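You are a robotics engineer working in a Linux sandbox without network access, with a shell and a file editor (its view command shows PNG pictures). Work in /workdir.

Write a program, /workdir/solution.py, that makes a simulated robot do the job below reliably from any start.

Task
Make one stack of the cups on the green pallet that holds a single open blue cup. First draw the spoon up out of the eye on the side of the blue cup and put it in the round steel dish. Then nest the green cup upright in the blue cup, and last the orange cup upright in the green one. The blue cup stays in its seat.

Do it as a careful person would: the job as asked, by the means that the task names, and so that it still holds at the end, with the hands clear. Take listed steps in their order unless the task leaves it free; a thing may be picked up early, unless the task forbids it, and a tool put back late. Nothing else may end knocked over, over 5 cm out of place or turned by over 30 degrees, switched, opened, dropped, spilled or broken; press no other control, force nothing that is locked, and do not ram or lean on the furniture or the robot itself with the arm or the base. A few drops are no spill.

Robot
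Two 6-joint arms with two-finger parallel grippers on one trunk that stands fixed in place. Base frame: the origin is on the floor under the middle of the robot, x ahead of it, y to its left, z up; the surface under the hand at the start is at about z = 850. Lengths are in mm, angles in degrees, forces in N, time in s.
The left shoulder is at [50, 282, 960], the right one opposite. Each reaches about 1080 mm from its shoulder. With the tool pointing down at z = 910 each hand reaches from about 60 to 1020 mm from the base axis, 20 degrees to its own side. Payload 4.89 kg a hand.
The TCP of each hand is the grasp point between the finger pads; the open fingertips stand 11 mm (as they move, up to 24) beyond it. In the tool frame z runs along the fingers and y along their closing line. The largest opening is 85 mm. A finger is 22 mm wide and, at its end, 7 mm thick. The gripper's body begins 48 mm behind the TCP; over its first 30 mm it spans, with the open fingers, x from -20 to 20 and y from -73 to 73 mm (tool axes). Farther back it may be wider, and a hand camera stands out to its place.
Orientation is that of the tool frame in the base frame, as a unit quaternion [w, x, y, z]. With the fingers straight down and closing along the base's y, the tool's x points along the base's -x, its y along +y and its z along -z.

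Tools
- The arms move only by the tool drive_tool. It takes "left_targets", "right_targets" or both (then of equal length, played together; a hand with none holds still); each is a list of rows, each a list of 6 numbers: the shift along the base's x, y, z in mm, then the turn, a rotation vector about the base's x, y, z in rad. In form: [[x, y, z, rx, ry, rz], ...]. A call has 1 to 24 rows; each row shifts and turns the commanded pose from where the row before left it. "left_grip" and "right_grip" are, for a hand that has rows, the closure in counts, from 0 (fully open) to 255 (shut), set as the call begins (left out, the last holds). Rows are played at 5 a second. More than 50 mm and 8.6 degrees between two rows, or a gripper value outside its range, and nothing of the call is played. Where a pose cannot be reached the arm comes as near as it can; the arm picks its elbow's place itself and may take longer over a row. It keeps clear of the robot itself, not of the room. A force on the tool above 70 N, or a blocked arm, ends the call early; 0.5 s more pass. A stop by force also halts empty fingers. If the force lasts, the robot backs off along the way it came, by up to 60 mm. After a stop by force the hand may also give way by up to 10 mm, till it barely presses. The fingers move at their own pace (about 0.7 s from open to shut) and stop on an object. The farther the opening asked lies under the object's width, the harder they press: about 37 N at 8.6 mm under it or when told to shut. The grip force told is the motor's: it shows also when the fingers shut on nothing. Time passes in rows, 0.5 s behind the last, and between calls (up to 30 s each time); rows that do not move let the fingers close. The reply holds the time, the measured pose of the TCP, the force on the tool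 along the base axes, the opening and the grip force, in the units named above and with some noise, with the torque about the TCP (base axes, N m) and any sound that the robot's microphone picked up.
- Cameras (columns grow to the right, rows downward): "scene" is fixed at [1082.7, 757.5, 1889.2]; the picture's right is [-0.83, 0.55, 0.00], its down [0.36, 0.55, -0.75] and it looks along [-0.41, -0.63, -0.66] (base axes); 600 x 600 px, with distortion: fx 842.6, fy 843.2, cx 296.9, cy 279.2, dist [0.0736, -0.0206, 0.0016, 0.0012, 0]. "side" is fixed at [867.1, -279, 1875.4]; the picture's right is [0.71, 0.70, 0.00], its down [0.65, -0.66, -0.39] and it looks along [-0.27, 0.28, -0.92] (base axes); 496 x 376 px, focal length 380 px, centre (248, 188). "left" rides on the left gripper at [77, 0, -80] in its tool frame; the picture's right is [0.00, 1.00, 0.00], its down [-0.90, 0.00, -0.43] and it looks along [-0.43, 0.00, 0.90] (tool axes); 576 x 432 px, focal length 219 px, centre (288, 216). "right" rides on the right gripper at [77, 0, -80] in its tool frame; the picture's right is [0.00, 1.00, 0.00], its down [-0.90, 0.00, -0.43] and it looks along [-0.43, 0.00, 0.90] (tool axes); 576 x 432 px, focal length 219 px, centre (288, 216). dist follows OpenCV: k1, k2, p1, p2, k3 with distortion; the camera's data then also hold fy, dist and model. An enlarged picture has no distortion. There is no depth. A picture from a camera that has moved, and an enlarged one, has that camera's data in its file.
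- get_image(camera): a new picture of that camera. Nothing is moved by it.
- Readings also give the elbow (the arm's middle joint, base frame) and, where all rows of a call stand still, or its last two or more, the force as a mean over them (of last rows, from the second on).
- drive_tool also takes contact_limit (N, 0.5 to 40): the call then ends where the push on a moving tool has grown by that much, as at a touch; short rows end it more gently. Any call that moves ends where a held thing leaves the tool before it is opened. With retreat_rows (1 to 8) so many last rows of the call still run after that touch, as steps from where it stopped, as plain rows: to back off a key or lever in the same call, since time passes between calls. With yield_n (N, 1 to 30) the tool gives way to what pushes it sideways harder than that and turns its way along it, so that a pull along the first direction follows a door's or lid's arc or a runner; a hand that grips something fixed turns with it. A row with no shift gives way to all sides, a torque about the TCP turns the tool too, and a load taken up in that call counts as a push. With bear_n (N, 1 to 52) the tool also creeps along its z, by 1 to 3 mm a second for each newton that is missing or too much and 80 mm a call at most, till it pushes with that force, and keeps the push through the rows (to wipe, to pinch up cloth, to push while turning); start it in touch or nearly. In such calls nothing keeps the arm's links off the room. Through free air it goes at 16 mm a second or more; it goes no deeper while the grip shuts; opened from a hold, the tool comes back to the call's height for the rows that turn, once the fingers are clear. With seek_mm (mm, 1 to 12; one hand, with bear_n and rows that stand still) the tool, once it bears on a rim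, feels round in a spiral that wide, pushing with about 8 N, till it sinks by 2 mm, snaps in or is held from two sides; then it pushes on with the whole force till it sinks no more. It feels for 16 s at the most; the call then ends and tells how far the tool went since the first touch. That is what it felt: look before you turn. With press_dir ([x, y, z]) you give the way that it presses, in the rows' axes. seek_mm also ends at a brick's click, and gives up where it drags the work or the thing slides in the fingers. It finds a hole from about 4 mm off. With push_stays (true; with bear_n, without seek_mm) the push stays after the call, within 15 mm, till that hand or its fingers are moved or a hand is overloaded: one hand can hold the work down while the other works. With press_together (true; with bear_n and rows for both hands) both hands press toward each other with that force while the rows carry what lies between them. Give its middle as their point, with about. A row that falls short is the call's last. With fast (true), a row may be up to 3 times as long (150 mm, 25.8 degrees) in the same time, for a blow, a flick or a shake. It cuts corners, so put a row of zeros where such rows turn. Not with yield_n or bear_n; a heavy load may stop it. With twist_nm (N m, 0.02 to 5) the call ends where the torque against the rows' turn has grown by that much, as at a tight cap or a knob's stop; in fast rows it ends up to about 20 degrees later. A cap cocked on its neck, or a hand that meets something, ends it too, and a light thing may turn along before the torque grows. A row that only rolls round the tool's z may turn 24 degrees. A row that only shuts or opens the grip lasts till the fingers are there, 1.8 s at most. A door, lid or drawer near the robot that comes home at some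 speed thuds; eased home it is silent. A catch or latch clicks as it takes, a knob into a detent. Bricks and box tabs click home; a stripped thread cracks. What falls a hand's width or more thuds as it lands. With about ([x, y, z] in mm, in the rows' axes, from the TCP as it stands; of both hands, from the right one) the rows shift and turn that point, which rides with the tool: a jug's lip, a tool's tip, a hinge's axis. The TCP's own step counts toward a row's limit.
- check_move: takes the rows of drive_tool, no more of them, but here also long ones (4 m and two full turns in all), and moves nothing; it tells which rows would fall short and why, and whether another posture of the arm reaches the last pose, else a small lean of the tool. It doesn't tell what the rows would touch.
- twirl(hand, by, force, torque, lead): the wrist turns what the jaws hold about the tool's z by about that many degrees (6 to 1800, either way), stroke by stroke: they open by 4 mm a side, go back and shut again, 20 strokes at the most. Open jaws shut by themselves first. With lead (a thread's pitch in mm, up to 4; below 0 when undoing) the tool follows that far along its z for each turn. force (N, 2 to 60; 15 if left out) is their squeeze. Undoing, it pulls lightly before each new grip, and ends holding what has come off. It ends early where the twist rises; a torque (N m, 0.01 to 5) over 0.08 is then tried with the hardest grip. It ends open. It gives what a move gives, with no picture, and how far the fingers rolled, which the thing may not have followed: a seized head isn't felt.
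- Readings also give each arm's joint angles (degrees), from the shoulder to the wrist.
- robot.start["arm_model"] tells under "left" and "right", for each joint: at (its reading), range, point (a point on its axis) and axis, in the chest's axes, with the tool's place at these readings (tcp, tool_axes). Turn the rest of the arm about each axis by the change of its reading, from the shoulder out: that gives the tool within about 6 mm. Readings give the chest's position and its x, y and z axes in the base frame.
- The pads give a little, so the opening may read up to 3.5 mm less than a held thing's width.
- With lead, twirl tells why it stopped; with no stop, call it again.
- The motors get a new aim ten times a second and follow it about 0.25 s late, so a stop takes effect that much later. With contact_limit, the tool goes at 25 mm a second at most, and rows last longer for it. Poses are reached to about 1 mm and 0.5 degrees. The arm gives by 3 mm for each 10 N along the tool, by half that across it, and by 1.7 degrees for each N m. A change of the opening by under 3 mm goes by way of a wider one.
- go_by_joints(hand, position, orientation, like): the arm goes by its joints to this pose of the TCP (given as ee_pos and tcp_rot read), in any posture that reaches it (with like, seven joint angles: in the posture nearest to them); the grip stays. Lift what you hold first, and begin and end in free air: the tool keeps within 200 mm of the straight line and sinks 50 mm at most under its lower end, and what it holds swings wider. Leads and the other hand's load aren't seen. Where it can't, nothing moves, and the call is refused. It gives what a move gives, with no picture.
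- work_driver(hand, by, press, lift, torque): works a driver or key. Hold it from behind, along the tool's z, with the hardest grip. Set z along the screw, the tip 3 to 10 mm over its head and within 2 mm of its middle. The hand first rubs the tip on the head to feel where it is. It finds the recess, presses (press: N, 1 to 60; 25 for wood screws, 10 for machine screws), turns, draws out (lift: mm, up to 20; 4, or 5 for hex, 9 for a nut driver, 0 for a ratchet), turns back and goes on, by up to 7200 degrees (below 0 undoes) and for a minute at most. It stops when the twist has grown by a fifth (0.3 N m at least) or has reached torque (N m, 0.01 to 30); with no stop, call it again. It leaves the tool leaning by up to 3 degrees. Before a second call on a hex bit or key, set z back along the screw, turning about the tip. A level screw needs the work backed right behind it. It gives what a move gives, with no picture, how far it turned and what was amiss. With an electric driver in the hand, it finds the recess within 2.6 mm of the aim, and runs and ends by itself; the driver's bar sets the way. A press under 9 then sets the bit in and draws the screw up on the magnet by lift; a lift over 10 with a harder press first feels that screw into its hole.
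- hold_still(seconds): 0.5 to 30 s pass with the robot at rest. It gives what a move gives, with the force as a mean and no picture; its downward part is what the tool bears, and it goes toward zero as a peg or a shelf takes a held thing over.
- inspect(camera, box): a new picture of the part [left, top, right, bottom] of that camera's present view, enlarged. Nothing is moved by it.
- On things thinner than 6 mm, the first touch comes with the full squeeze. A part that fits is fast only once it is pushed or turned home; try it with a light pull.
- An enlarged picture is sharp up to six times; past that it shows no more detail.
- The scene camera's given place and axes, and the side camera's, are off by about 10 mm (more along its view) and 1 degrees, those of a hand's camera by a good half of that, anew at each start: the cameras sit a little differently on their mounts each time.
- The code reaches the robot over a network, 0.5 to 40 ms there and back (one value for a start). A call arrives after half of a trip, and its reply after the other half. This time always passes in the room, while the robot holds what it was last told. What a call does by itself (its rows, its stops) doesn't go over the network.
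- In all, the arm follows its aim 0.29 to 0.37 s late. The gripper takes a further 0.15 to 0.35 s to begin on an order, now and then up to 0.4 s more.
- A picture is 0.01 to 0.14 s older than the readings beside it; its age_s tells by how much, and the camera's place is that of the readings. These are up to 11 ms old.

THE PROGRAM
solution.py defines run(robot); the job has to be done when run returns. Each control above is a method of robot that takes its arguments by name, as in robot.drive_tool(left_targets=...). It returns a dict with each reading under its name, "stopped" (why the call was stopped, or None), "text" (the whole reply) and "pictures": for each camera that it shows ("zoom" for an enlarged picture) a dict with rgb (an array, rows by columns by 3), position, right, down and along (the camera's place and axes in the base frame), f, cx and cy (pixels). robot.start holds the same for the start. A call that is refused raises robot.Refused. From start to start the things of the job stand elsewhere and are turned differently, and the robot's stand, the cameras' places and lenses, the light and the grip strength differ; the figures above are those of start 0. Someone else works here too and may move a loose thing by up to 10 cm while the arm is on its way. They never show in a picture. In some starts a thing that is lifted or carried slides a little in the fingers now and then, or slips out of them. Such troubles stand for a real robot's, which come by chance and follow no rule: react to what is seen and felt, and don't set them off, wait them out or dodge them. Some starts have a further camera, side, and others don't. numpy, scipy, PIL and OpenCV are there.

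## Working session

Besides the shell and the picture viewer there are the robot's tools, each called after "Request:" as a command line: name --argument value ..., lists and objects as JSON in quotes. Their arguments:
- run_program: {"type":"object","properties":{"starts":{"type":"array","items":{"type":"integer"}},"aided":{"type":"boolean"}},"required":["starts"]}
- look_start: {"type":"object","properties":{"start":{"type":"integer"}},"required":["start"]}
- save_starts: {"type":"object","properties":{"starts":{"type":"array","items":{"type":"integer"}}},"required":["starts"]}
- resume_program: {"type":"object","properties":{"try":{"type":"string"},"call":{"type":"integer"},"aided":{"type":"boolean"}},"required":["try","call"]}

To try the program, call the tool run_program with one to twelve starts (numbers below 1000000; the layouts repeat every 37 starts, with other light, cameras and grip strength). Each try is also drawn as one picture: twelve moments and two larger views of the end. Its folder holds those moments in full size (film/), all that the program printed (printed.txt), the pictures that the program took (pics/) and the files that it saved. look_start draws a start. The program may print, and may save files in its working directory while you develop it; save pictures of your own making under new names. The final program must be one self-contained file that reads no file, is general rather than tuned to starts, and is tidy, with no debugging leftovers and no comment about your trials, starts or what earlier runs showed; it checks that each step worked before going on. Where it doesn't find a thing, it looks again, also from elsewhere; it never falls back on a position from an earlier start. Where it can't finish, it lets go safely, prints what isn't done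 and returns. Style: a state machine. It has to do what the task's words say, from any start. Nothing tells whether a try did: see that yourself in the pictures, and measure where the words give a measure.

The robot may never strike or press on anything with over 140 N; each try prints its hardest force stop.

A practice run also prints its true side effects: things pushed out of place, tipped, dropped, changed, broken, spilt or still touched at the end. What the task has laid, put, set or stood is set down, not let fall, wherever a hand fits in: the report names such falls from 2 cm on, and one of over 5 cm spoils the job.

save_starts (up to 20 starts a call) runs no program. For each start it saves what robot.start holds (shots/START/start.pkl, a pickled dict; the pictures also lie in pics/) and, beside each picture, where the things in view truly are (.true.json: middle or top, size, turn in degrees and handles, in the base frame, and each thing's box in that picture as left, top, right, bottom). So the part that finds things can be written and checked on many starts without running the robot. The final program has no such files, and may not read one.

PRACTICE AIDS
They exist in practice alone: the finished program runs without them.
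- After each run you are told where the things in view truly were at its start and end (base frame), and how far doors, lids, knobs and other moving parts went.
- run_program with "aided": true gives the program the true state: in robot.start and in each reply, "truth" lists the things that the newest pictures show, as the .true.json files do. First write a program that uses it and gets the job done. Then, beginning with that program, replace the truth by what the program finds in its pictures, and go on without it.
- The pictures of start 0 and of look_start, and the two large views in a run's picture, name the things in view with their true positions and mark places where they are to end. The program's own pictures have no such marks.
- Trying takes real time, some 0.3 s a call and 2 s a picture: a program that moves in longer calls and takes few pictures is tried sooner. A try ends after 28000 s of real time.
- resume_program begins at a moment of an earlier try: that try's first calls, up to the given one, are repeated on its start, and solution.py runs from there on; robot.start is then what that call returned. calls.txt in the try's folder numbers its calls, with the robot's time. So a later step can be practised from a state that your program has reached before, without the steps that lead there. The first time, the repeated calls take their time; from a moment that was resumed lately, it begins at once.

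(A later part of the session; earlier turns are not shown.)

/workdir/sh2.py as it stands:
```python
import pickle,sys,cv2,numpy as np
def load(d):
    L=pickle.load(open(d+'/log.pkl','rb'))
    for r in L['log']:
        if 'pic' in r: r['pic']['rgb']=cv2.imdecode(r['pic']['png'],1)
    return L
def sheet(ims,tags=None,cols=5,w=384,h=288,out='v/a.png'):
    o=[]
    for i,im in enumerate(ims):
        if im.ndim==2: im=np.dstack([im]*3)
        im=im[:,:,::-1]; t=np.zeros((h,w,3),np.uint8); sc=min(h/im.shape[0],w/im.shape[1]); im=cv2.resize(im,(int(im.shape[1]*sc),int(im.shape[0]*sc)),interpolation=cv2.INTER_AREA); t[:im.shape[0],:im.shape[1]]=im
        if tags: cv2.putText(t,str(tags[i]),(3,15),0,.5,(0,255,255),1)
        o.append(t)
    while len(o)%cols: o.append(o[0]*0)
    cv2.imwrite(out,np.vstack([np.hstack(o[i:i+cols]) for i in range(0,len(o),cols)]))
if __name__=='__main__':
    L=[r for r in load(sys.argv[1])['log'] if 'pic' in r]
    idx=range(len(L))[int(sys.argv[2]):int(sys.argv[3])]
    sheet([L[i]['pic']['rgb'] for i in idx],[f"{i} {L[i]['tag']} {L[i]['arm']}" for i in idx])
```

```bash
cd /workdir && cat src/e_job.py
```

```text
# ---------------------------------------------------------------- grips

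class HeldCup:
    """A cup in the hand: its rim and axis in the tool frame, and the opening that lets it go."""

    def __init__(self, pose, rim, axis, release):
        self.rim, self.axis, self.release = (rim - pose[0]) @ pose[1], axis @ pose[1], release
        self.spheres = [(*(self.rim - depth * self.axis), radius) for depth, radius in ((25, 48), (50, 38), (70, 32))]

    def cup(self, pose):
        return pose[0] + pose[1] @ self.rim, pose[1] @ self.axis

    def pose(self, bottom, side, lean=0.0):
        """The tool pose that has the cup's bottom here, with the hand on this side and the cup leaning toward it."""
        axis = skyward(side, 90 - lean)
        rotation = frame(axis, heading(side)) @ frame(self.axis, -WRIST_BEHIND_TCP * UP - self.rim).T
        return bottom + CUP_HEIGHT * axis - rotation @ self.rim, rotation


class HeldSpoon:
    """The spoon in the hand: points along it, the tool pose that lays it at the origin, and the releasing opening."""

    def __init__(self, pose, points, laying, release):
        self.spheres = [(*((point - pose[0]) @ pose[1]), 12) for point in points]
        self.laying, self.release = laying, release

    def pose(self, floor, side):
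        """The tool pose that lays the spoon's middle here, turned to this side."""
        return floor + turn(UP, side) @ self.laying[0], turn(UP, side) @ self.laying[1]


def pinch_pose(rim, axis, azimuth, camera_side):
    """One finger inside the cup and one outside, both along its wall."""
    outward = frame(axis, heading(azimuth))[:, 0]
    z = -(axis * cos(WALL_TAPER) + outward * sin(WALL_TAPER))
    return rim + 39.2 * outward + (PINCH_DEPTH - FINGERTIP) * z, frame(z, camera_side * np.cross(axis, outward))


def body_pose(rim, axis, depth, slant, roll):
    """The fingers across a fallen cup, slanting from its axis, with the camera on the side of its mouth."""
    above = turn(axis, roll) @ frame(axis, UP + (1e-3, 0, 0))[:, 0]
    z = -(axis * cos(slant) + above * sin(slant))
    return rim - depth * axis - 6 * z, frame(z, axis)


def bowl_pose(widest, z, x):
    """The pads on the two edges of the spoon's bowl."""
    rotation = frame(z, x)
    return widest + rotation @ (3.0, 0.0, 14 - FINGERTIP), rotation


def fingertip_pose(point, azimuth, lean=0.0):
    """The lowest part of the fingertips at a point, with the hand leaning toward this azimuth."""
    rotation = frame(-skyward(azimuth, 90 - lean), heading(azimuth))
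    return point - rotation @ (FINGER_WIDTH / 2 * np.sign(lean), 0.0, FINGERTIP), rotation


# ---------------------------------------------------------------- the job

Plan = namedtuple("Plan", "cost arm poses opening choice")


class Job:
    """The state machine. Each state is the method of its name and returns the next state."""

    def __init__(self, robot):
        self.robot = robot
        self.arms = [Arm(robot, "left"), Arm(robot, "right")]
        self.arm = None
        self.held = None
        self.room = Room()
        self.places = {}
        self.doubted = []
        self.tried = []
        self.troubles = Counter()
        self.bare = np.zeros((0, 3))
        self.depth_range = None
        self.seat = None
        self.spoon = None
        self.spoon_last_at = None
        self.spoon_laid = False
        self.cup = None
        self.nested = 0

    def run(self):
        state = State.SURVEY
        for _ in range(MOST_STEPS):
            state = self.attempt(getattr(self, state.name.lower()))
            if state is State.DONE or max(self.troubles.values(), default=0) > MOST_REPEATS:
                break
        self.attempt(self.unload)
        for arm in sorted(self.arms, key=lambda arm: arm is not self.arm):
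            self.attempt(self.rest, arm)
        left = ["the spoon is not in the dish"] * (not self.spoon_laid)
        left += [f"the {colour} cup is not nested" for colour in STACK_ORDER[self.nested:]]
        print(f"Not done: {'; '.join(left)}." if left else "Done: the spoon is in the dish and the cups are stacked.")

    def attempt(self, step, *arguments):
        try:
            return step(*arguments)
        except (Trouble, self.robot.Refused) as trouble:
            print(f"{step.__name__}: {trouble}")
            self.troubles[str(trouble)] += 1
            return getattr(trouble, "then", State.RECOVER)

    def recover(self):
        if isinstance(self.held, HeldSpoon):
            self.spoon_last_at = self.arm.pose[0]
        self.unload()
        return State.SURVEY

    # ------------------------------------------------------------ shared steps

    @property
    def colour(self):
        """The colour of the cup whose turn it is."""
        return STACK_ORDER[self.nested]

    @property
    def top(self):
        """The middle of the stack's highest rim."""
        return self.places["blue"]

    def note(self, name, point):
        """Remember where the top of a thing is."""
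        self.places[name] = point
        height = point[2] - self.room.table + 28 * (name == "blue" and not self.spoon_laid)
        self.room.put(name, point, DISH_RADIUS + 2 if name == "dish" else EYE_REACH, height)

    def confirm(self, name, condition, complaint):
        """Require that a thing is seen as it should be. If it is not, later surveys prefer other places for it."""
        if not condition:
            self.doubted.append((name, self.places[name]))
            raise Trouble(complaint)

    def rest(self, arm):
        place = np.multiply(REST_PLACE, (1, arm.side, 1))
        if arm.name not in self.room.things:
            require(self.room.travel(arm, [(place, TOOL_DOWN)], WIDE_OPEN), f"the {arm.name} arm cannot get clear")
            self.room.put(arm.name, place, 100, 800)

    def use(self, arm, calibrate=True):
        """Work with this arm from now on, while the other one rests."""
        for other in self.arms:
            if other is not arm:
                self.rest(other)
        self.arm = arm
        self.room.remove(arm.name)
        if calibrate and not arm.calibrated:
            self.calibrate()

    def look(self, target, toward, distance, radius, roll=None):
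        require(self.room.face(self.arm, target, toward, distance, roll), "there is no free place to look from")
        return self.arm.close_up(target, radius)

    def calibrate(self):
        """Find how the hand's camera sits on its mount, from five views of the stack's rim."""
        inward, rim, sightings = bearing(self.arm.base - self.top), self.top, []
        for azimuth, elevation, distance, roll in CALIBRATION_VIEWS:
            picture = self.look(rim, skyward(inward + azimuth, elevation), distance, 85, roll)
            share, seen, _, pixels = find_mouth(picture, rim, 40, np.arange(-24, 25, 6), hinges=LEVEL_AXES)
            if share > 0.7:
                rim = seen
                sightings.append((picture, pixels))
        self.confirm("blue", len(sightings) >= 4, "the rim of the stack is not seen from enough sides")
        mount, rim, error = fit_mount(sightings, rim)
        require(error < 0.25, "the views of the stack do not agree")
        self.arm.mount, self.arm.calibrated = mount, True
        if self.seat is None:
            self.seat = rim
            self.room.table = rim[2] - CUP_HEIGHT - SEAT_HEIGHT
            self.note("blue", rim)

    def plan(self, arm, poses, opening, ignore, cost, choice):
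        """A way to do a step. It costs more with the other arm, or where a grasp has been tried before."""
        cost += self.room.cost(arm, poses, opening, ignore) + 100 * (arm is not self.arm)
        if self.held is None:
            cost += 200 * sum(length(poses[1][0] - position) < 15 and turn_size(poses[1][1], rotation) < 12
                              for position, rotation in self.tried)
        return Plan(cost, arm, poses, opening, choice)

    def begin(self, plans, complaint, then=State.RECOVER):
        """Go to the first pose of the cheapest plan that the arm can carry out, and return that plan."""
        for plan in sorted((plan for plan in plans if np.isfinite(plan.cost)), key=lambda plan: plan.cost)[:30]:
            self.use(plan.arm)
            opening, load = (None, self.held.spheres) if self.held else (plan.opening, ())
            if self.room.travel(plan.arm, plan.poses, opening, load):
                self.tried += [] if self.held else [plan.poses[1]]
                return plan
        raise Trouble(complaint, then)

    def check_load(self):
        require(self.held is None or self.arm.gripping, "the load has slipped out of the fingers")

    def feel_toward(self, pose, force):
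        """Move slowly until the pose is reached or something is touched. Returns the distance that is left."""
        if self.arm.move(pose, 5, contact_limit=force) and self.arm.distance_to(pose) > 1.5:
            self.arm.move(pose, 5, contact_limit=force)
        self.check_load()
        return self.arm.distance_to(pose)

    def close_on(self, what, arrived, opening, widths, then):
        """Close the fingers if they have arrived. Back off unless they stop between these widths."""
        before = self.arm.opening
        if arrived:
            self.arm.grip(opening)
        if not self.arm.gripping or not widths[0] < self.arm.opening < widths[1]:
            self.let_go(before, 55)
            raise Trouble(f"the fingers did not close on {what}", then)

    def close_on_bowl(self, arrived):
        self.close_on("the spoon's bowl", arrived, BOWL_WIDTH - 4, (BOWL_WIDTH - 2.5, BOWL_WIDTH + 3), State.FIND_SPOON)

    def lift(self, held):
        """Lift what the fingers have gripped, and ease it away from what stands beside it."""
        self.held = held
        position, rotation = self.arm.pose
        sideways = np.vstack([np.zeros(3), 15 * heading(np.arange(0, 360, 30))])
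        spheres = self.arm.spheres(position + sideways + 15 * UP, rotation[None], self.arm.opening, held.spheres)
        room = np.minimum(self.room.clearance(spheres, ["table"]), 10) - 0.1 * length(sideways)
        self.arm.shift(sideways[room.argmax()] + 28 * UP, 7, rest=0)
        self.check_load()

    def let_go(self, opening, distance):
        self.held = None
        self.arm.grip(opening)
        self.arm.move(backed_off(self.arm.pose, distance), 10)

    def unload(self):
        """Lower what the hand may still hold until it rests, open the fingers and draw them back."""
        if self.held:
            if self.arm.gripping:
                self.arm.shift((self.room.table + 25 - self.arm.pose[0][2]) * UP, 5, contact_limit=4)
            self.let_go(self.held.release, 50)

    # ------------------------------------------------------------ looking over the table

    def survey(self):
        wanted = {"blue", "dish", *STACK_ORDER[self.nested:]}
        pictures = []
        for sweep in SWEEPS:
            for arm in sorted(self.arms, key=lambda arm: arm is not self.arm):
                self.use(arm, calibrate=False)
                for eye, target in np.multiply(sweep, (1, arm.side, 1)):
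                    rotation = frame(target - eye, -UP) @ frame(line_of_sight(), np.eye(3)[0]).T
                    if self.room.travel(arm, [(eye - rotation @ CAMERA_PLACE, rotation)], WIDE_OPEN):
                        pictures.append(arm.picture())
            self.map_room(pictures)
            if wanted <= set(self.places):
                break
        require("blue" in self.places, "no open blue cup is seen on a pallet")
        return State.CHECK_STACK if self.spoon_laid else State.FIND_SPOON

    def map_room(self, close):
        table = self.room.table
        pictures = close + [Picture(self.robot.get_image(camera=name)["pictures"][name])
                            for name in ("scene", "side") if name in self.robot.start["pictures"]]
        close = close or pictures
        for name in ("blue",) * (self.seat is None) + ("dish",) + STACK_ORDER[self.nested:]:
            self.places.pop(name, None)
            self.room.remove(name)
            if name == "dish":
                spots = ring_spots(pictures, at_height(WORK_MIDDLE, table + DISH_HEIGHT), 640, DISH_RADIUS - 1.5)
            else:
                spots = cup_tops(pictures, close, name, table)
            doubts = [sum(name == thing and length(flat(spot - at)) < 80 for thing, at in self.doubted)
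                      for spot in spots]
            if spots:
                self.note(name, spots[np.argmin(doubts)])
        pallets = pallet_cells(pictures, table)
        self.room.put("pallets", pallets, 15, PALLET_HEIGHT)
        if self.seat is None and "blue" in self.places:
            far = max([self.top[0] + 150] + [cell[0] for cell in pallets if length(cell - self.top) < 260])
            self.depth_range = min(point[0] for point in self.places.values()), far
            self.room.put("rail", (far + 20 + FAR, 0, 0), FAR, 110)
            self.room.put("machines", (far + 90 + FAR, 0, 0), FAR, 600)
        self.bare = bare_cells(close, table)

    # ------------------------------------------------------------ the spoon

    def find_spoon(self):
        require("dish" in self.places, "the steel dish is not seen")
        between = (self.top + self.places["dish"]) / 2
        self.use(min(self.arms, key=lambda arm: length(arm.base - between) - 120 * arm.calibrated))
        if self.spoon_last_at is not None and self.spoon_in_dish():
            return State.CHECK_STACK
        if self.spoon_in_eye():
            return State.DRAW_SPOON
        centre = at_height(self.top if self.spoon_last_at is None else self.spoon_last_at, self.room.table + 4)
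        for shift in sorted(product((0, -220, 220, -440), (0, -220, 220), (0,)), key=length):
            place = centre + shift
            if place[0] < self.depth_range[1] and self.room.face(self.arm, place, UP, 360):
                score, middle, _ = find_lying_spoon(self.arm.picture(), place, 170)
                if score > 0.35 and middle[0] < self.depth_range[1] and self.room.face(self.arm, middle, UP, 230):
                    score, middle, azimuth = find_lying_spoon(self.arm.close_up(middle, 85), middle, 25)
                    if score > 0.55:
                        self.spoon_last_at = middle
                        self.spoon = at_height(middle, self.room.table), azimuth
                        return State.FETCH_SPOON
        raise Trouble("the spoon is not seen")

    def spoon_in_eye(self):
        picture = self.look(self.top, UP, 200, 85)
        share, rim, _, _ = find_mouth(picture, self.top, 40, (-4, 0, 4))
        require(share > 0.6, "the rim of the blue cup is not seen")
        self.note("blue", at_height(rim, self.top[2]))
        azimuths = np.arange(0, 360, 1.5)
        places = self.top + BOWL_FROM_AXIS * heading(azimuths) + BOWL_ABOVE_RIM * UP
        best = np.argmax(eye_fit(picture, self.top, azimuths) + bowl_fit(picture, places, azimuths, 0.8))
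        azimuth = azimuths[best]
< truncated lines 311-336 >
...p = bowl_pose(widest, -skyward(azimuth, 90 - slant), heading(azimuth))
            poses = [backed_off(grasp, 45), grasp, (grasp[0] + 90 * along, grasp[1])]
            plans.append(self.plan(arm, poses, 44, ["blue"], 6 * abs(slant - 35), slant))
        _, arm, (_, grasp, drawn), _, slant = self.begin(plans, "no arm can take hold of the spoon")
        self.close_on_bowl(self.feel_toward(grasp, 5) < 4)
        laying = bowl_pose(np.array([34.0, 0.0, 18.0]), -skyward(0, 97 - slant), -heading(0))
        self.held = HeldSpoon(grasp, [widest - reach * along for reach in (25, 50, 80)], laying, 42)
        require(arm.move(drawn, 7) and arm.gripping, "the spoon did not come up out of the eye")
        return State.LAY_SPOON

    def fetch_spoon(self):
        """Pick the spoon up by the edges of its bowl, from the table or from where it hangs out of the dish."""
        middle, azimuth = self.spoon
        bowl, ignore, plans = middle - SPOON_MIDDLE * heading(azimuth), [], []
        if length(flat(bowl - self.places["dish"])) < 55:
            bowl, ignore = bowl + DISH_FLOOR * UP, ["dish"]
        for arm, back, aside in product(self.arms, (0, 180), (0, 9, -9, 18, -18)):
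            grasp = fingertip_pose(bowl, azimuth + back + aside)
            laying = fingertip_pose(-SPOON_MIDDLE * heading(0) + 2 * UP, back + aside)
            plans.append(self.plan(arm, [raised(grasp, 55), grasp], 40, ignore, 6 * abs(aside), laying))
        _, arm, (_, grasp), _, laying = self.begin([plan for plan in plans if plan.cost < 350],
                                                   "the hand has no room at the spoon's bowl", State.DRAG_SPOON)
        down = self.feel_toward(raised(grasp, -6), 4) < 9 + 8 * bool(ignore)
        arm.shift(2 * UP, 5)
        self.close_on_bowl(down)
        points = bowl - np.outer((81, 53, 23), heading(azimuth)) + 8 * UP
        self.lift(HeldSpoon(grasp, points, laying, 42))
        return State.LAY_SPOON

    def drag_spoon(self):
        """Press the shut fingers on the lying spoon's handle and slide it to where there is more room."""
        middle, azimuth = self.spoon
        plans = []
        for shift in 70 * heading(azimuth + np.array([0, 25, -25, 180, 155, -155])):
            bowl = middle - SPOON_MIDDLE * heading(azimuth) + shift
            crowding = max(90 - self.room.clearance(np.append(bowl, 0)[None], ["table"]), 0)
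            cost = 4 * crowding + length(flat(bowl - WORK_MIDDLE))
            for arm, side, lean in product(self.arms, range(0, 360, 30), (0, 25)):
                press = fingertip_pose(middle - 25 * heading(azimuth), side, lean)
                poses = [backed_off(press, 55), press, (press[0] + shift, press[1])]
                plans.append(self.plan(arm, poses, 0, [], cost, shift))
        _, arm, (_, press, _), _, shift = self.begin(plans, "no arm can reach the spoon where it lies")
        if self.feel_toward(backed_off(press, -6), 4) < 16:
            arm.shift(shift, 5, bear_n=6, press_dir=[0, 0, -1])
        arm.move(backed_off(arm.pose, 55), 10)
        return State.FIND_SPOON

    def lay_spoon(self):
        arm, blocked = self.arm, []
        for _ in range(6):
            dish, plans = self.places["dish"], []
            for side in range(0, 360, 15):
                pose = self.held.pose(dish + (DISH_FLOOR - DISH_HEIGHT) * UP, side)
                cost = 0.3 * turn_size(pose[1], arm.pose[1]) + sum(300 * max(cos(side - at), 0) for at in blocked)
                plans.append(self.plan(arm, [raised(pose, 90), pose, backed_off(pose, 60)], 45, ["dish"], cost, side))
            _, _, (above, pose, _), _, side = self.begin(plans, "the hand has no room at the dish")
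            if length(find_dish(arm.close_up(dish, 190), dish)[1] - dish) > 8:
                clear_view = above[0] + 50 * UP - 130 * unit(flat(above[1][:, 0])), above[1]
                self.room.travel(arm, [clear_view], load=self.held.spheres)
                self.measure_dish(arm.close_up(dish, 190))
            elif self.feel_toward(raised(pose, -3), 5) < 22:
                self.spoon_last_at = dish
                self.let_go(self.held.release, 60)
                require(self.spoon_in_dish(), "the spoon is not seen in the dish")
                return State.CHECK_STACK
            else:
                blocked.append(side)
                arm.move(above, 10)
        raise Trouble("the spoon cannot be lowered into the dish")

    # ------------------------------------------------------------ the cups

    def check_stack(self):
        """Count the nested cups by the height of the stack's rim. A cup that sticks askew is taken again."""
        self.use(min(self.arms, key=lambda arm: (not arm.calibrated, arm is not self.arm)))
        inward = bearing(self.arm.base - self.top)
        for toward in (skyward(inward, 68), skyward(inward + 70, 60), skyward(inward - 70, 60)):
            picture = self.look(self.top + 12 * UP, toward, 210, 100)
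            guess = at_height(self.top, self.seat[2])
            share, rim, axis, _ = find_mouth(picture, guess, 50, range(-6, 100, 6), hinges=LEVEL_AXES)
            if share > 0.7:
                break
        require(share > 0.7, "the top of the stack is not seen")
        count = int(np.clip(round((rim[2] - self.seat[2]) / NEST_PITCH), 0, len(STACK_ORDER)))
        seated = abs(rim[2] - self.seat[2] - count * NEST_PITCH) < 6 and angle_between(axis, UP) < 6
        if not seated or count > self.nested + 1:
            require(rim[2] > self.top[2] + PINCH_DEPTH and self.nested < len(STACK_ORDER), "the stack stands askew")
            self.cup = rim, axis
            return State.PINCH_CUP
        self.nested = count
        self.note("blue", at_height(rim, self.seat[2] + count * NEST_PITCH))
        for colour in STACK_ORDER[:count]:
            self.room.remove(colour)
        return State.DONE if count == len(STACK_ORDER) else State.FIND_CUP

    def find_cup(self):
        """Measure the next cup's place and axis by its colour, from two sides."""
        colour, table = self.colour, self.room.table
        require(colour in self.places, f"the {colour} cup is not seen")
        place = self.places[colour]
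        self.use(min(self.arms, key=lambda arm: self.carry_cost(arm, place) - 40 * (arm is self.arm)))
        middle = at_height(place, table + 38)
        inward = bearing(self.arm.base - middle)
        spread = np.interp(length(flat(self.arm.base - middle)), (400, 750), (100, 45))
        pictures, misses = [], 0
        for toward in skyward(inward + spread * np.array([1, -1, 1.6, -1.6, 0, 2.2, -2.2]), 45):
            new = all(angle_between(toward, picture.position - middle) > 40 for picture in pictures)
            if new and self.room.face(self.arm, middle + 15 * UP, toward, 280, within=17):
                spots = [spot for spot in cup_spots([self.arm.picture()], colour, table, 0.06)
                         if length(spot - middle) < 170]
                misses += not spots
                if spots:
                    middle = spots[0]
                    pictures.append(self.arm.close_up(middle + 10 * UP, 105))
            if len(pictures) == 2 or misses == 3:
                break
        self.confirm(colour, len(pictures) == 2, f"the {colour} cup is not seen from two sides")
        self.cup = cup_pose(pictures, colour, middle, table)
        self.confirm(colour, self.cup is not None, f"what is seen does not have the shape of the {colour} cup")
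        rim, axis = self.cup
        if angle_between(axis, UP) < 30:
            self.note(colour, rim)
            return State.PINCH_CUP
        self.note(colour, at_height(rim - 40 * axis, rim[2] + max(RIM_RADIUS, -CUP_HEIGHT * axis[2])))
        return State.RAISE_CUP

    def carry_cost(self, arm, rim):
        """Roughly how hard it is for an arm to take a cup from here to the stack."""
        pinch = pinch_pose(rim, UP, bearing(arm.base - rim), 1)
        take = arm.strain(*raised(pinch, 50))
        path = self.nest_path(HeldCup(pinch, rim, UP, 20), bearing(arm.base - self.top), 16)
        return min(take, 2000) + min(arm.strain(*stacked(path)).max(), 1000) + length(arm.base - rim) / 20

    def pinch_cup(self):
        """Take the standing cup by its wall, away from its eye."""
        arm, colour = self.arm, self.colour
        rim, axis = self.cup
        moved = f"the {colour} cup is not as it was seen"
        picture = self.look(rim, axis, 200, 90)
        share, rim, _, _ = find_mouth(picture, rim, 25, (-5, 0, 5), axis)
        require(share > 0.6, moved, State.FIND_CUP)
        azimuths = np.arange(0, 360, 2.0)
        eye = azimuths[eye_fit(picture, rim, azimuths).argmax()]
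        plans = []
        for azimuth, camera_side in product(eye + np.arange(55, 306, 10), (1, -1)):
            pinch = pinch_pose(rim, axis, azimuth, camera_side)
            cost = angle_between(heading(azimuth), flat(arm.base - self.top)) / 5
            plans.append(self.plan(arm, [backed_off(pinch, 70), pinch], 26, [colour], cost, (azimuth, camera_side)))
        plan = self.begin(plans, f"the hand cannot pinch the {colour} cup")
        for distance in (42, 0):
            share, seen, _, _ = find_mouth(arm.close_up(rim, 75), rim, 15, (-4, 0, 4), axis)
            if share < 0.45 or length(seen - rim) > 5:
                arm.move(backed_off(arm.pose, 30), 15)
                raise Trouble(moved, State.FIND_CUP)
            pinch = pinch_pose(seen, axis, *plan.choice)
            short = self.feel_toward(backed_off(pinch, distance), 4)
        self.close_on(f"the wall of the {colour} cup", short < 8, 0, (2, 9), State.FIND_CUP)
        self.room.remove(colour)
        self.lift(HeldCup(pinch, seen, axis, 20))
        return State.NEST_CUP

    def raise_cup(self):
        """Take the fallen cup round its body: from above if it lies, aslant over its bottom if it is upside down."""
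        colour, (rim, axis) = self.colour, self.cup
        if angle_between(axis, UP) < 135:
            grips = [(depth, slant, roll, (depth - 58) + 3 * (slant - 67) + abs(roll))
                     for depth, slant, roll in product((58, 68), (67, 75), (0, 15, -15, 30, -30))]
        else:
            grips = [(68, 130, roll, 0) for roll in range(0, 360, 20)]
        plans = []
        for arm, (depth, slant, roll, cost) in product(self.arms, grips):
            grasp = body_pose(rim, axis, depth, slant, roll)
            plans.append(self.plan(arm, [backed_off(grasp, 70), grasp], WIDE_OPEN, [colour], cost, None))
        _, arm, (_, grasp), _, _ = self.begin(plans, f"no arm can take hold of the fallen {colour} cup")
        middle = rim - BAND_MIDDLE * axis
        overlap = Silhouette(arm.close_up(middle, 85), colour, middle).overlap(rim, axis)
        require(overlap > 0.3, f"the {colour} cup is not as it was seen", State.FIND_CUP)
        self.close_on(f"the body of the {colour} cup", self.feel_toward(grasp, 4) < 10, 52, (56, 76), State.FIND_CUP)
        self.room.remove(colour)
        self.lift(HeldCup(arm.pose, rim, axis, WIDE_OPEN))
        return State.SET_CUP_DOWN

    def set_cup_down(self):
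        """Stand the held cup on a free part of the table, or lay it there if it is held by its bottom end."""
        arm, held, near = self.arm, self.held, self.depth_range[0]
        height, leans = (BOTTOM_RADIUS + 2, (-79,)) if held.axis[2] > 0.3 else (0.0, (0, -6, -12))
        spots = self.bare[(self.bare[:, 0] > near + 30) & (self.bare[:, 0] < self.top[0] - 60)]
        gaps = self.room.clearance(np.column_stack([spots, np.full(len(spots), EYE_REACH)])[:, None], ["table"])
        costs = (3 * np.maximum(90 - gaps, 0) + 0.3 * length(flat(spots - arm.pose[0])) + 0.4 * np.abs(spots[:, 1])
                 + np.maximum(near + 120 - spots[:, 0], 0))
        best = [index for index in np.argsort(costs) if gaps[index] > 20][:20]
        plans = []
        for index, side, lean in product(best, range(0, 360, 15), leans):
            pose = held.pose(at_height(spots[index], self.room.table + height), side, lean)
            cost = costs[index] + 0.3 * turn_size(pose[1], arm.pose[1]) - 5 * lean
            plans.append(self.plan(arm, [raised(pose, 35), pose, backed_off(pose, 70)], held.release, [], cost, None))
        plan = self.begin(plans, "there is no free place to set the cup down")
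        self.feel_toward(raised(plan.poses[1], -12), 3)
        rim, axis = held.cup(arm.pose)
        self.let_go(held.release, 70)
        self.note(self.colour, at_height(rim - 40 * axis, self.room.table + CUP_HEIGHT))
        return State.FIND_CUP

    def nest_path(self, held, side, lean):
        """Tool poses that take a held cup from over the stack down to where the fingers near the stack's rim."""
        fingers = (held.rim - FINGERTIP * UP) @ held.axis
        deepest = CUP_HEIGHT - max(NEST_PITCH - 1, fingers + 2)
        return [held.pose(self.top - depth * UP, side, lean * np.clip((32 - depth) / 44, 0, 1))
                for depth in np.linspace(-14 - 28 * sin(lean), deepest, 18)]

    def nest_cup(self):
        arm = self.arm
        inward = bearing(arm.base - self.top)
        for _ in range(6):
            plans = [self.plan(arm, self.nest_path(self.held, inward + aside, lean), self.held.release, ["blue"],
                               abs(aside) / 4 + lean, (inward + aside, lean))
                     for aside, lean in product((0, 25, -25, 50, -50, 80, -80), (0, 8, 16))]
            plan = self.begin(plans, "the hand cannot bring the cup into the stack", State.SET_CUP_DOWN)
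            if self.measure_hold() > 5:
                continue
            poses = self.nest_path(self.held, *plan.choice)
            if arm.follow(poses[:10], contact_limit=4, rest=0):
                arm.follow(poses[10:], contact_limit=4)
            self.check_load()
            if arm.distance_to(poses[-1]) < 17:
                self.let_go(self.held.release, 45)
                self.room.put("blue", self.top, EYE_REACH, self.top[2] + NEST_PITCH - self.room.table)
                return State.CHECK_STACK
            arm.follow([pose for pose in poses[:0:-1] if pose[0][2] > arm.pose[0][2]] + poses[:1])
        raise Trouble("the cup does not go down into the stack", State.SET_CUP_DOWN)

    def measure_hold(self):
        """See how the cup sits in the fingers. Returns how far its rim or bottom has shifted."""
        rim, axis = self.held.cup(self.arm.pose)
        picture = self.arm.close_up(rim, 70)
        closing = self.arm.pose[1][:, 1]
        fits = [find_mouth(picture, rim, 16, (-15, -10, -5, 0, 5), turn(closing, tilt) @ axis, closing)
                for tilt in (0, 10, -10)]
        share, seen, seen_axis, _ = max(fits, key=lambda fit: fit[0])
        if share < 0.45:
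            return 0.0
        self.held = HeldCup(self.arm.pose, seen, seen_axis, self.held.release)
        return max(length(seen - rim), length(seen - rim - CUP_HEIGHT * (seen_axis - axis)))


def run(robot):
    Job(robot).run()
```

```bash
cd /workdir && cut -c1-200 h_resume.py; cat mkresume.py; cat src/z_dev.py; cat lg.py; ls runs | tail -12; grep -c . runs/031_start160/calls.txt; sed -n 205,225p runs/031_start160/calls.txt | cut -c1-200
```

```text
import base64 as _b64
_snap, _start, _views = _pk.loads(_b64.b64decode("gASVXEAAAAAAAAB9lCiMAXSUR0BzTmZmZmZmjAVzdGF0ZZSMCGZpbmRfY3VwlIwGdGhpbmdzlH2UKIwEYmx1ZZSMFm51bXB5Ll9jb3JlLm11bHRpYXJyYXmUjAxfcmVjb25zdHJ1Y3SUk5SMBW51bX
_pinit0 = _Proxy.__init__
def _pinit1(s, r):
    _pinit0(s, r); s.start = {**_start, **r.start, 'pictures': {k: dict(v, rgb=np.zeros(v['shape'], np.uint8)) for k, v in _views.items()}}
_Proxy.__init__ = _pinit1
def _harness(job):
    job.__dict__.update(_snap['job']); job.troubles.clear(); job.room.things, job.room.table = _snap['things'], _snap['table']
    if 'refuted' in _snap['job']: job.doubted = []
    for a, d in zip(job.arms, _snap['arms']):
        a.mount, a.calibrated = d['mount'], d['calibrated']; a.reply = {**d['reply'], **job.robot._r.start}
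        if a.name == _snap['arm']: job.arm = a
    first = [getattr(Job, 'find_cup')]; sv = Job.survey
    def survey(s): return (first.pop() if first else sv)(s)
    Job.survey = survey
    job.run()
# usage: mkresume.py run time state  -> writes h_resume.py, prints the call to resume at
import sys,pickle,base64,re,numpy as np
from sh2 import load
run,t0,state=sys.argv[1],float(sys.argv[2]),sys.argv[3]
LL=load('runs/'+run); snap=[s for s in LL['snaps'] if s['t']>=t0 and s['state']==state][0]
hand=[r['pic'] for r in LL['log'] if r['arm']=='right' and r['pic']['f']<230][0]
views={k:dict(shape=hand['rgb'].shape,cx=hand['cx'],cy=hand['cy'],f=hand['f']) for k in {r['arm'] for r in LL['log']}|{'left','right'}}
start={k:v for k,v in LL['start'].items() if k!='truth'}
blob=base64.b64encode(pickle.dumps((snap,start,views))).decode()
open('h_resume.py','w').write(f'''

import base64 as _b64
_snap, _start, _views = _pk.loads(_b64.b64decode("{blob}"))
_pinit0 = _Proxy.__init__
def _pinit1(s, r):
    _pinit0(s, r); s.start = {{**_start, **r.start, 'pictures': {{k: dict(v, rgb=np.zeros(v['shape'], np.uint8)) for k, v in _views.items()}}}}
_Proxy.__init__ = _pinit1
def _harness(job):
    job.__dict__.update(_snap['job']); job.troubles.clear(); job.room.things, job.room.table = _snap['things'], _snap['table']
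    if 'refuted' in _snap['job']: job.doubted = []
    for a, d in zip(job.arms, _snap['arms']):
        a.mount, a.calibrated = d['mount'], d['calibrated']; a.reply = {{**d['reply'], **job.robot._r.start}}
        if a.name == _snap['arm']: job.arm = a
    first = [getattr(Job, '{state}')]; sv = Job.survey
    def survey(s): return (first.pop() if first else sv)(s)
    Job.survey = survey
    job.run()
''')
calls=[l.split() for l in open(f'runs/{run}/calls.txt')]
print(snap['t'],[c for c in calls if abs(float(c[1])-snap['t'])<0.06])


# ======== development logging (not part of the final program)
import pickle as _pk, builtins as _bi, traceback as _tb, time as _tm, copy as _cp
_D = dict(log=[], f=None, t=0, robot=None, n=0)
def _w(*a):
    _D['f'].write(f"[{_D['t']:.1f}] " + ' '.join(str(x) for x in a) + '\n'); _D['f'].flush()
def print(*a):
    _w('PRINT', *a); _bi.print(*a)
def _fmt(x):
    if isinstance(x, Picture): return f'pic{getattr(x, "idx", "?")}'
    if isinstance(x, np.ndarray): return str(np.round(x, 2 if np.abs(x).max(initial=0) < 30 else 1).tolist()) if x.size < 8 else f'arr{x.shape}max{x.max():.2f}'
    if isinstance(x, (list, tuple)): return '(' + ','.join(_fmt(y) for y in x[:8]) + ')'
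    if isinstance(x, (float, np.floating)): return f'{x:.2f}'
    return str(x)[:40]
def _trace(owner, name, skip=0):
    f = owner[name] if isinstance(owner, dict) else getattr(owner, name)
    def g(*a, **k):
        r = f(*a, **k); _w('  ', name, _fmt(a[skip:skip + 2]), '->', _fmt(r)); return r
    if isinstance(owner, dict): owner[name] = g
    else: setattr(owner, name, g)
for _n in 'find_mouth fit_mount fit_cup cup_pose find_dish find_lying_spoon bowl_fit eye_fit cup_spots ring_spots'.split(): _trace(globals(), _n)
for _n in 'measure_hold note'.split(): _trace(Job, _n, 1)
_ov = Silhouette.overlap
def _overlap(s, *a):
    r = _ov(s, *a)
    if _D.get('state') == 'raise_cup': _w('   overlap', round(r, 2))
    return r
Silhouette.overlap = _overlap
_pi = Picture.__init__
def _pinit(s, data, *a):
    _pi(s, data, *a); s.idx = data.get('idx')
    if s.idx is not None: _D['log'][s.idx]['mount'] = a[0] if a else np.zeros(6)
Picture.__init__ = _pinit
_fo = Arm.follow
_re = Arm.reaches
def _reaches(s, poses):
    r = _re(s, poses)
    if not r: _w('    REJECT', s.name, np.round(poses[-1][0]).tolist(), _D['text'][:200])
    return r
Arm.reaches = _reaches
def _follow(s, poses, *a, **k):
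    r = _fo(s, poses, *a, **k); y = s.reply; P = [p[0] for p in poses]
    _w('    go', s.name, np.round(P[-1]).tolist(), 'n', len(P), 'err', np.round(s.pose[0] - P[-1], 1).tolist(), 'post', np.round(s.posture(*s.pose)[1:4]).tolist(), 'w', s.opening, y[s.name + '_grasp_force'], (y['stopped'] or '')[:90], 'THUD' * ('thud' in y['text']))
    return r
Arm.follow = _follow
def _state(name):
    f = getattr(Job, name)
    def g(s):
        _w('STATE', name); _D['state'] = name
        _D['snaps'].append(_cp.deepcopy(dict(t=_D['t'], state=name, things=s.room.things, table=s.room.table, arm=s.arm and s.arm.name, held=s.held and (type(s.held).__name__, s.held.__dict__),
            arms=[dict(mount=a.mount, calibrated=a.calibrated, reply={k: v for k, v in a.reply.items() if k.startswith(a.name)}) for a in s.arms],
            job={k: v for k, v in s.__dict__.items() if k not in ('robot', 'arms', 'arm', 'held', 'room')})))
        return f(s)
    g.__name__ = name; setattr(Job, name, g)
for _s in list(State)[:-1]: _state(_s.name.lower())
_be = Job.begin
def _begin(s, plans, *a):
    p = _be(s, plans, *a); _w('    plan', round(float(p.cost)), 'of', sum(np.isfinite(q.cost) for q in plans), 'open', p.opening, _fmt(p.choice) if not isinstance(p.choice, tuple) or np.ndim(p.choice[0]) == 0 else ''); return p
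Job.begin = _begin
class _Proxy:
    def __init__(s, r): s._r = r; s.start = r.start; s.Refused = r.Refused
    def __getattr__(s, n):
        f = getattr(s._r, n)
        def g(**k):
            y = f(**k); _D['n'] += 1; _D['text'] = y['text']
            if 'time' in y: _D['t'] = y['time']
            for c, p in y.get('pictures', {}).items():
                d = dict(p); d['png'] = cv2.imencode('.png', d.pop('rgb'))[1]; p['idx'] = len(_D['log'])
                _D['log'].append(dict(pic=d, tag=f"{_D.get('state')} {_D['t']:.0f}", arm=k.get('camera'), truth=y.get('truth'), call=_D['n']))
                if y.get('truth') and c == 'zoom':
                    _w('      truth', p['idx'], [(t['name'][:3], t['centre'], t['yaw'], t['tilt']) for t in y['truth'] if t['name'] in ('cup', 'coffee spoon', 'steel parts dish')])
            return y
        return g
def _harness(job): job.run()
def run(robot):
    _D.update(log=[], snaps=[], f=open('dbg.txt', 'w'), t=0, n=0)
    try: _harness(Job(_Proxy(robot)))
    except Exception: _w(_tb.format_exc()); raise
    finally: _pk.dump(dict(log=_D['log'], snaps=_D['snaps'], start={k: v for k, v in robot.start.items() if k != 'pictures'}), open('log.pkl', 'wb')); _D['f'].close()
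import sys,re
# usage: lg.py run t0 t1 [keep-regex]
run,t0,t1=sys.argv[1],float(sys.argv[2]),float(sys.argv[3])
last={}
for l in open(f'runs/{run}/dbg.txt'):
    m=re.match(r'\[([\d.]+)\]',l)
    if m and not t0<=float(m[1])<=t1: continue
    if len(sys.argv)>4 and not re.search(sys.argv[4],l): continue
    if len(sys.argv)<=4 and re.search(r'ring_spots|note \(',l): continue
    if 'truth' in l:
        items=re.findall(r"\('\w+', [^)]*\)",l); new=[i for i in items if i not in last]; last=set(items)|set(last)
        if not new: continue
        l=l[:l.index('[(')]+' '.join(new)
    l=re.sub(r',arr\(\d+, 2\)max[\d.]+','',l); l=re.sub(r'\.0(?=[],)])','',l); l=re.sub(r' +',' ',l).replace(', ',',')
    l=re.sub(r'stopped in row (\d+) \(\w+ hand\): ',r'STOP\1 ',l).replace('the force on the tool changed by as much as was asked; the','touch')
    print(l.rstrip()[:190])
030_start156
030_start157
030_start158
030_start159
031_start160
031_start161
031_start162
031_start163
031_start164
031_start165
031_start166
031_start167
401
205 292.1 s check_move
206 295.1 s drive_tool
207 295.1 s get_image
208 295.2 s check_move
209 298.9 s drive_tool
210 299.0 s get_image
211 299.0 s get_image
212 299.1 s get_image
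213 300.0 s check_move
214 303.9 s drive_tool
215 304.1 s check_move
216 308.9 s drive_tool
217 308.9 s inspect
218 309.6 s check_move
219 312.7 s drive_tool
220 312.8 s get_image
221 312.9 s inspect
222 312.9 s check_move
223 315.5 s drive_tool
224 315.5 s get_image
225 315.6 s inspect
```

```bash
cd /workdir && cat src/d_motion.py
```

```text
# ---------------------------------------------------------------- arms and free space

class Arm:
    """One arm: its readings, its reach, its moves and its camera."""

    def __init__(self, robot, name):
        self.robot, self.name = robot, name
        self.side = 1.0 if name == "left" else -1.0
        self.base = np.add(robot.start["chest position"], robot.start["arm_model"][name]["point"][0])
        self.reply = robot.start
        self.mount = np.zeros(6)
        self.calibrated = False

    @property
    def pose(self):
        w, x, y, z = self.reply[self.name + "_tcp_rot"]
        return np.array(self.reply[self.name + "_ee_pos"], float), Rotation.from_quat([x, y, z, w]).as_matrix()

    @property
    def opening(self):
        return self.reply[self.name + "_gripper_width"]

    @property
    def gripping(self):
        """Whether the fingers press on something between them."""
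        return self.opening > 1.0 and self.reply[self.name + "_grasp_force"] > 2.0

    def distance_to(self, pose):
        return length(pose[0] - self.pose[0])

    def posture(self, position, rotation):
        """Shoulder azimuth, stretch, wrist pitch, wrist roll and the places of the wrist's joints at tool poses."""
        x, z = rotation[..., 0], rotation[..., 2]
        wrist = position - WRIST_BEHIND_TCP * z
        span = wrist - self.base
        offset = np.arcsin(np.minimum(SHOULDER_OFFSET / length(flat(span)), 1.0))
        azimuth = bearing(span) + self.side * np.degrees(offset)
        ahead = heading(azimuth)
        link = unit(np.cross(z, np.cross(UP, ahead)))
        inner = span - WRIST_LINK * link
        stretch = np.hypot(dot(inner, ahead), inner[..., 2])
        pitch = np.degrees(np.arctan2(link[..., 2], dot(link, ahead)))
        roll = np.degrees(np.arctan2(dot(np.cross(x, link), z), -dot(link, x)))
        forearm = inner + self.side * SHOULDER_OFFSET * np.cross(UP, ahead)
        return azimuth, stretch, pitch, roll, self.base + np.stack([span, inner, forearm], axis=-2)

    def strain(self, position, rotation):
        """Zero for easy poses, growing toward the limits of the arm and infinite beyond them."""
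        azimuth, stretch, pitch, roll, joints = self.posture(position, rotation)
        twist = 90 - angle_between(rotation[..., 2], heading(azimuth + 90))
        measures = {"stretch": stretch, "pitch": pitch, "roll": roll, "twist": twist,
                    "crossing": -self.side * azimuth, "wrist ahead": joints[..., 0, 0]}
        strain = 0.0
        for name, value in measures.items():
            lowest, low, high, highest, weight = ARM_RANGES[name]
            beyond = weight * np.abs(value - np.clip(value, low, high))
            strain = strain + np.where((value > lowest) & (value < highest), beyond, np.inf)
        return strain

    def spheres(self, position, rotation, opening, load=()):
        """Spheres (x, y, z, radius) that cover the hand, its load and the wrist at tool poses."""
        half, tip = opening / 2, FINGERTIP - 12.5 * (opening / WIDE_OPEN) ** 2
        finger = [(x, half + 4, tip - back, 6.5) for x in (-5.5, 5.5) for back in (6.5, 18, 30)]
        finger += [(0, half + 15, tip - 54, 18), (0, half / 2 + 30, -62, 21)]
        body = [(0, 0, -85, 40), (0, 0, -125, 48), (0, 0, -170, 48), (82, 0, -92, 30), (55, 0, -125, 25)]
        parts = np.vstack([finger, np.multiply(finger, (1, -1, 1, 1)), body, *load])
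        centres = position[..., None, :] + parts[:, :3] @ np.swapaxes(rotation, -1, -2)
        centres = np.concatenate([centres, self.posture(position, rotation)[4]], axis=-2)
        radii = np.broadcast_to(np.append(parts[:, 3], (65, 65, 60)), centres.shape[:-1])
        return np.concatenate([centres, radii[..., None]], axis=-1)

    def line(self, goal, step):
        """Positions and rotations along a straight line. The tool turns the way round that the wrist allows."""
        position, rotation = self.pose
        begin, end = self.posture(position, rotation), self.posture(*goal)
        yaw = (end[0] - end[3]) - (begin[0] - begin[3])
        rest = Rotation.from_matrix(turn(UP, -yaw) @ goal[1] @ rotation.T).as_rotvec()
        angle = abs(yaw) + np.degrees(length(rest))
        share = np.linspace(0, 1, int(np.ceil(max(self.distance_to(goal) / step, angle / 8, 1))) + 1)
        rotations = turn(UP, yaw * share) @ Rotation.from_rotvec(np.outer(share, rest)).as_matrix() @ rotation
        return position + np.outer(share, goal[0] - position), rotations

    def steps(self, poses):
        """The shift and the turn from each pose to the next, beginning where the tool is."""
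        positions, rotations = stacked([self.pose] + poses)
        turns = Rotation.from_matrix(rotations[1:] @ np.swapaxes(rotations[:-1], 1, 2)).as_rotvec()
        return np.hstack([np.diff(positions, axis=0), turns])

    def reaches(self, poses):
        some = [poses[index] for index in np.unique(np.linspace(0, len(poses) - 1, MOST_ROWS).round().astype(int))]
        return "fall short" not in self.robot.check_move(**{self.name + "_targets": self.steps(some).tolist()})["text"]

    def follow(self, poses, opening=None, rest=1, **options):
        """Drive through these poses, with rows at rest in the end. True if the last pose was reached."""
        rows = []
        for step in self.steps(poses):
            count = int(np.ceil(max(length(step[:3]) / 42, np.degrees(length(step[3:])) / 8.4) - 1e-4))
            rows += [(step / count).tolist() for _ in range(count)]
        rows += [[0.0] * 6] * rest
        if opening is not None:
            options[self.name + "_grip"] = int(np.clip(round(255 - 3 * opening), 0, 255))
        for first in range(0, len(rows), MOST_ROWS):
            self.reply = self.robot.drive_tool(**{self.name + "_targets": rows[first:first + MOST_ROWS]}, **options)
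            if self.reply["stopped"]:
                return False
        return self.distance_to(poses[-1]) < 14 and turn_size(self.pose[1], poses[-1][1]) < 7

    def move(self, goal, step, **options):
        return self.follow(list(zip(*self.line(goal, step))), **options)

    def shift(self, offset, step, **options):
        return self.move((self.pose[0] + offset, self.pose[1]), step, **options)

    def grip(self, opening):
        self.follow([self.pose], opening, rest=4)

    def picture(self):
        return Picture(self.robot.get_image(camera=self.name)["pictures"][self.name], self.mount)

    def close_up(self, centre, radius):
        """An enlarged picture of a ball-shaped region."""
        position, rotation = self.pose
        local = ((centre - position) @ rotation - CAMERA_PLACE) @ CAMERA_AXES
        corners = local + radius * np.vstack([circle(np.zeros(3), unit(local), 1.1), unit(local)])
        view = self.robot.start["pictures"][self.name]
        size = np.array(view["rgb"].shape[1::-1])
        pixels = (view["cx"], view["cy"]) + view["f"] * corners[:, :2] / np.maximum(corners[:, 2:], 10)
        low = np.clip(pixels.min(axis=0), 0, size - SMALLEST_BOX)
        high = np.clip(pixels.max(axis=0), low + SMALLEST_BOX, size)
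        reply = self.robot.inspect(camera=self.name, box=[int(value) for value in (*low, *high)])
        return Picture(reply["pictures"]["zoom"], self.mount)


class Room:
    """The table and the things on it, each as upright cylinders (x, y, radius, top)."""

    def __init__(self):
        self.table = TABLE_ABOUT
        self.things = {}

    def put(self, name, centres, radius, height):
        """Note a thing, with its height above the table."""
        centres = np.reshape(centres, (-1, 3))
        self.things[name] = np.column_stack([centres[:, :2], np.full((len(centres), 2), (radius, self.table + height))])

    def remove(self, name):
        self.things.pop(name, None)

    def gaps(self, spheres, ignore):
        """Sideways and upward distances from the middles of spheres to every cylinder."""
        table = 0, 0, FAR, 0 if "table" in ignore else self.table
        cylinders = np.vstack([table] + [thing for name, thing in self.things.items() if name not in ignore])
        apart = np.hypot(spheres[..., :1] - cylinders[:, 0], spheres[..., 1:2] - cylinders[:, 1])
        return apart - cylinders[:, 2], spheres[..., 2:3] - cylinders[:, 3]

    def clearance(self, spheres, ignore=()):
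        """The least distance of a set of spheres from the things, below zero where they overlap."""
        aside, above = self.gaps(spheres, ignore)
        outside = np.hypot(np.maximum(aside, 0), np.maximum(above, 0))
        return np.min(outside + np.minimum(np.maximum(aside, above), 0) - spheres[..., 3:], axis=(-1, -2))

    def lift_needed(self, spheres, margin):
        aside, above = self.gaps(spheres, ())
        square = (spheres[..., 3:] + margin) ** 2 - np.maximum(aside, 0) ** 2
        lift = np.where(square > 0, np.sqrt(np.abs(square)) - above, 0)
        return np.maximum(lift.max(axis=(-1, -2)), 0)

    def cost(self, arm, poses, opening, ignore=()):
        """How hard it is for the arm to go through these poses: infinite if it cannot."""
        strain = arm.strain(*stacked(poses)).max()
        spheres = arm.spheres(*stacked(poses), opening)
        if not np.isfinite(strain) or np.min(spheres[..., 2] - spheres[..., 3]) < self.table - 5:
            return np.inf
        gap = self.clearance(spheres, ("table", arm.name, *ignore)).min()
        roll = abs(arm.posture(*poses[0])[3] - arm.posture(*arm.pose)[3])
        return strain + 4 * max(30 - gap, 0) + 20 * max(5 - gap, 0) + 0.1 * roll if gap > -25 else np.inf

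    def route(self, arm, goal, opening, load):
        """The cheapest free path to a pose, round things or over them, or None. A load is carried low."""
        step = 25 if load else 40
        straight, rotations = arm.line(goal, step)
        if load:
            straight[1:-1, 2] = straight[:, 2].min()
        index = np.arange(len(straight))
        aside = np.outer(np.sin(np.pi * index / index[-1]), unit(np.cross(UP, straight[-1] - straight[0])))
        slope = np.abs(np.subtract.outer(index, index)) * 1.2 * step
        best, lowest = None, np.inf
        for margin, risk in ((25, 0), (12, 130), (4, 210)):
            for swerve in (0, 50, -50, 100, -100, 150, -150) if risk < lowest else ():
                positions = straight + swerve * aside
                least = positions[:, 2] + self.lift_needed(arm.spheres(positions, rotations, opening, load), margin)
                positions[:, 2] = np.max(least - slope, axis=1)
                lift = positions[:, 2] - straight[:, 2]
                strain = arm.strain(positions, rotations)[(index > 1) | (lift > 1) | (index == index[-1])].max()
                cost = risk + abs(swerve) / 3 + lift.mean() + lift.max() + strain / 2
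                if cost < lowest:
                    best, lowest = list(zip(positions, rotations)) + [goal], cost
        return best

    def travel(self, arm, poses, opening=None, load=()):
        """Go through free air to the first pose, provided that the arm could go on to the others. True if it went."""
        path = self.route(arm, poses[0], max(arm.opening, opening or 0), load)
        if path is None or not arm.reaches(path + poses[1:]):
            return False
        arrived = arm.follow(path, opening, rest=2)
        require(not load or arm.gripping, "the load has slipped out of the fingers")
        require(arrived, f"the {arm.name} hand did not get where it was sent")
        return True

    def viewpoints(self, arm, target, toward, distance, roll, within):
        """Free tool poses whose camera sees the target, past the fingers, from about this direction; best first."""
        directions = np.vstack([toward, UP] + [skyward(np.arange(0, 360, 20.0), up) for up in (78, 64, 50, 36)])
        spins = turn(UP, np.arange(0, 360, 15.0))
        wanted, firmness = (arm.posture(*arm.pose)[3], 0.2) if roll is None else (roll, 1.0)
        options = []
        for direction in directions[angle_between(directions, toward) < within]:
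            sight_line = np.array([(*(target + reach * direction), 20) for reach in range(110, distance, 20)])
            bias = 4 * angle_between(direction, toward) + 150 * (self.clearance(sight_line) < 0)
            for across in (0, 24, -24):
                rotations = plane_axes(-direction) @ spins @ plane_axes(line_of_sight(across)).T
                positions = target + distance * direction - rotations @ CAMERA_PLACE
                cost = (bias + arm.strain(positions, rotations) + abs(across) / 2
                        + firmness * np.abs(arm.posture(positions, rotations)[3] - wanted)
                        + np.maximum(angle_between(rotations[..., 2], -UP) - 30, 0))
                options += [(cost[i], positions[i], rotations[i]) for i in np.flatnonzero(np.isfinite(cost))]
        for _, position, rotation in sorted(options, key=lambda option: option[0]):
            spheres = arm.spheres(position, rotation, WIDE_OPEN)
            if self.clearance(spheres) > 25 and np.min(spheres[:, 2] - spheres[:, 3]) > self.table + 105:
                yield position, rotation

    def face(self, arm, target, toward, distance, roll=None, within=50):
        """Bring the open hand's camera to a viewpoint of the target. True if it got there."""
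        poses = islice(self.viewpoints(arm, target, toward, distance, roll, within), 10)
        return any(self.travel(arm, [pose], WIDE_OPEN) for pose in poses)


def line_of_sight(across=0.0):
    """A direction in the tool frame in which the hand's camera sees past the fingers."""
    return CAMERA_AXES @ unit(np.array([np.tan(np.radians(across)), -0.28, 1.0]))
```

Request:
resume_program --try "031_start160" --call 217 --aided true

```text
start 160: the program ran to its end; ended at 424 s after 71 calls; force stops 0; side effects: none; picture: runs/032_start160/film.png
truly, at the start (base frame, mm): coffee spoon middle [794.0, -104.0, 942.0], turned -24.0 degrees; steel parts dish middle [726.0, -320.0, 871.0], turned -177.0 degrees; cup middle [539.0, -124.0, 898.0], turned 76.0 degrees; cup middle [802.0, -65.0, 925.0], turned -100.0 degrees; cup middle [416.0, 181.0, 898.0], turned 32.0 degrees
truly, at the end (base frame, mm): coffee spoon middle [725.0, -321.0, 867.0], turned 87.0 degrees; steel parts dish middle [726.0, -320.0, 871.0], turned -177.0 degrees; cup middle [813.0, -56.0, 951.0], turned 6.0 degrees; cup middle [804.0, -65.0, 925.0], turned -96.0 degrees; cup middle [803.0, -65.0, 975.0], turned -100.0 degrees; cup lid middle [469.0, 754.0, 860.0], turned 110.0 degrees
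truly, parts that move: lid stopper turns from 0 (shut) to 80 (open) degrees: 0 at the start, 0 to 0 on the way, 0 at the end
Done: the spoon is in the dish and the cups are stacked.
```

```bash
cd /workdir && python lg.py 032_start160 300 430 'STATE|PRINT|truth|cup_pose|plan|THUD|STOP|stopped' | head -60
```

```text
[312.2] truth 1 ('cof',[725,-321,867],87,174) ('ste',[726,-320,871],-177,0) ('cup',[813,-55,951],6,0) ('cup',[804,-65,925],-96,0) ('cup',[592,29,898],158,180)
[315] cup_pose ((pic1,pic3),orange) -> ([602.9,25.2,848.8],[0.04,0,-1])
[315] STATE raise_cup
[318.6] plan 1 of 26 open 85.0 None
[326.3] STATE set_cup_down
[332.1] plan 555 of 340 open 85.0 None
[334.9] go right [531,-69,877] n 11 err [-0.6,-0.2,6.4] post [614,-43,29] w 66.2 20.5 STOP11 touch
[339.2] STATE find_cup
[342.8] truth 6 ('cup',[518,-42,888],52,82)
[345.7] cup_pose ((pic6,pic8),orange) -> ([473.7,-21.4,891.2],[-0.82,0.54,0.18])
[345.7] STATE raise_cup
[350.1] plan 3 of 40 open 85.0 None
[357.4] STATE set_cup_down
[368.7] plan 185 of 284 open 85.0 None
[371] go right [548,-80,878] n 11 err [-0.8,0.2,16.3] post [364,57,-162] w 67.9 20.7 STOP9 touch
[375.3] STATE find_cup
[382.6] truth 11 ('cup',[526,-105,898],-119,0)
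[386.6] cup_pose ((pic11,pic13),orange) -> ([529.2,-97,945.6],[0,0,1])
[386.6] STATE pinch_cup
[393.4] plan 10 of 49 open 26 (547.00,1)
[402.5] STATE nest_cup
[406.8] plan 4 of 18 open 20 (-153.96,0)
[406.8] truth 17 ('cup',[801,-65,1058],-101,1)
[416.6] STATE check_stack
[418.6] truth 18 ('cup',[813,-56,951],6,0) ('cup',[803,-65,975],-100,0)
[424.3] PRINT Done: the spoon is in the dish and the cups are stacked.
```

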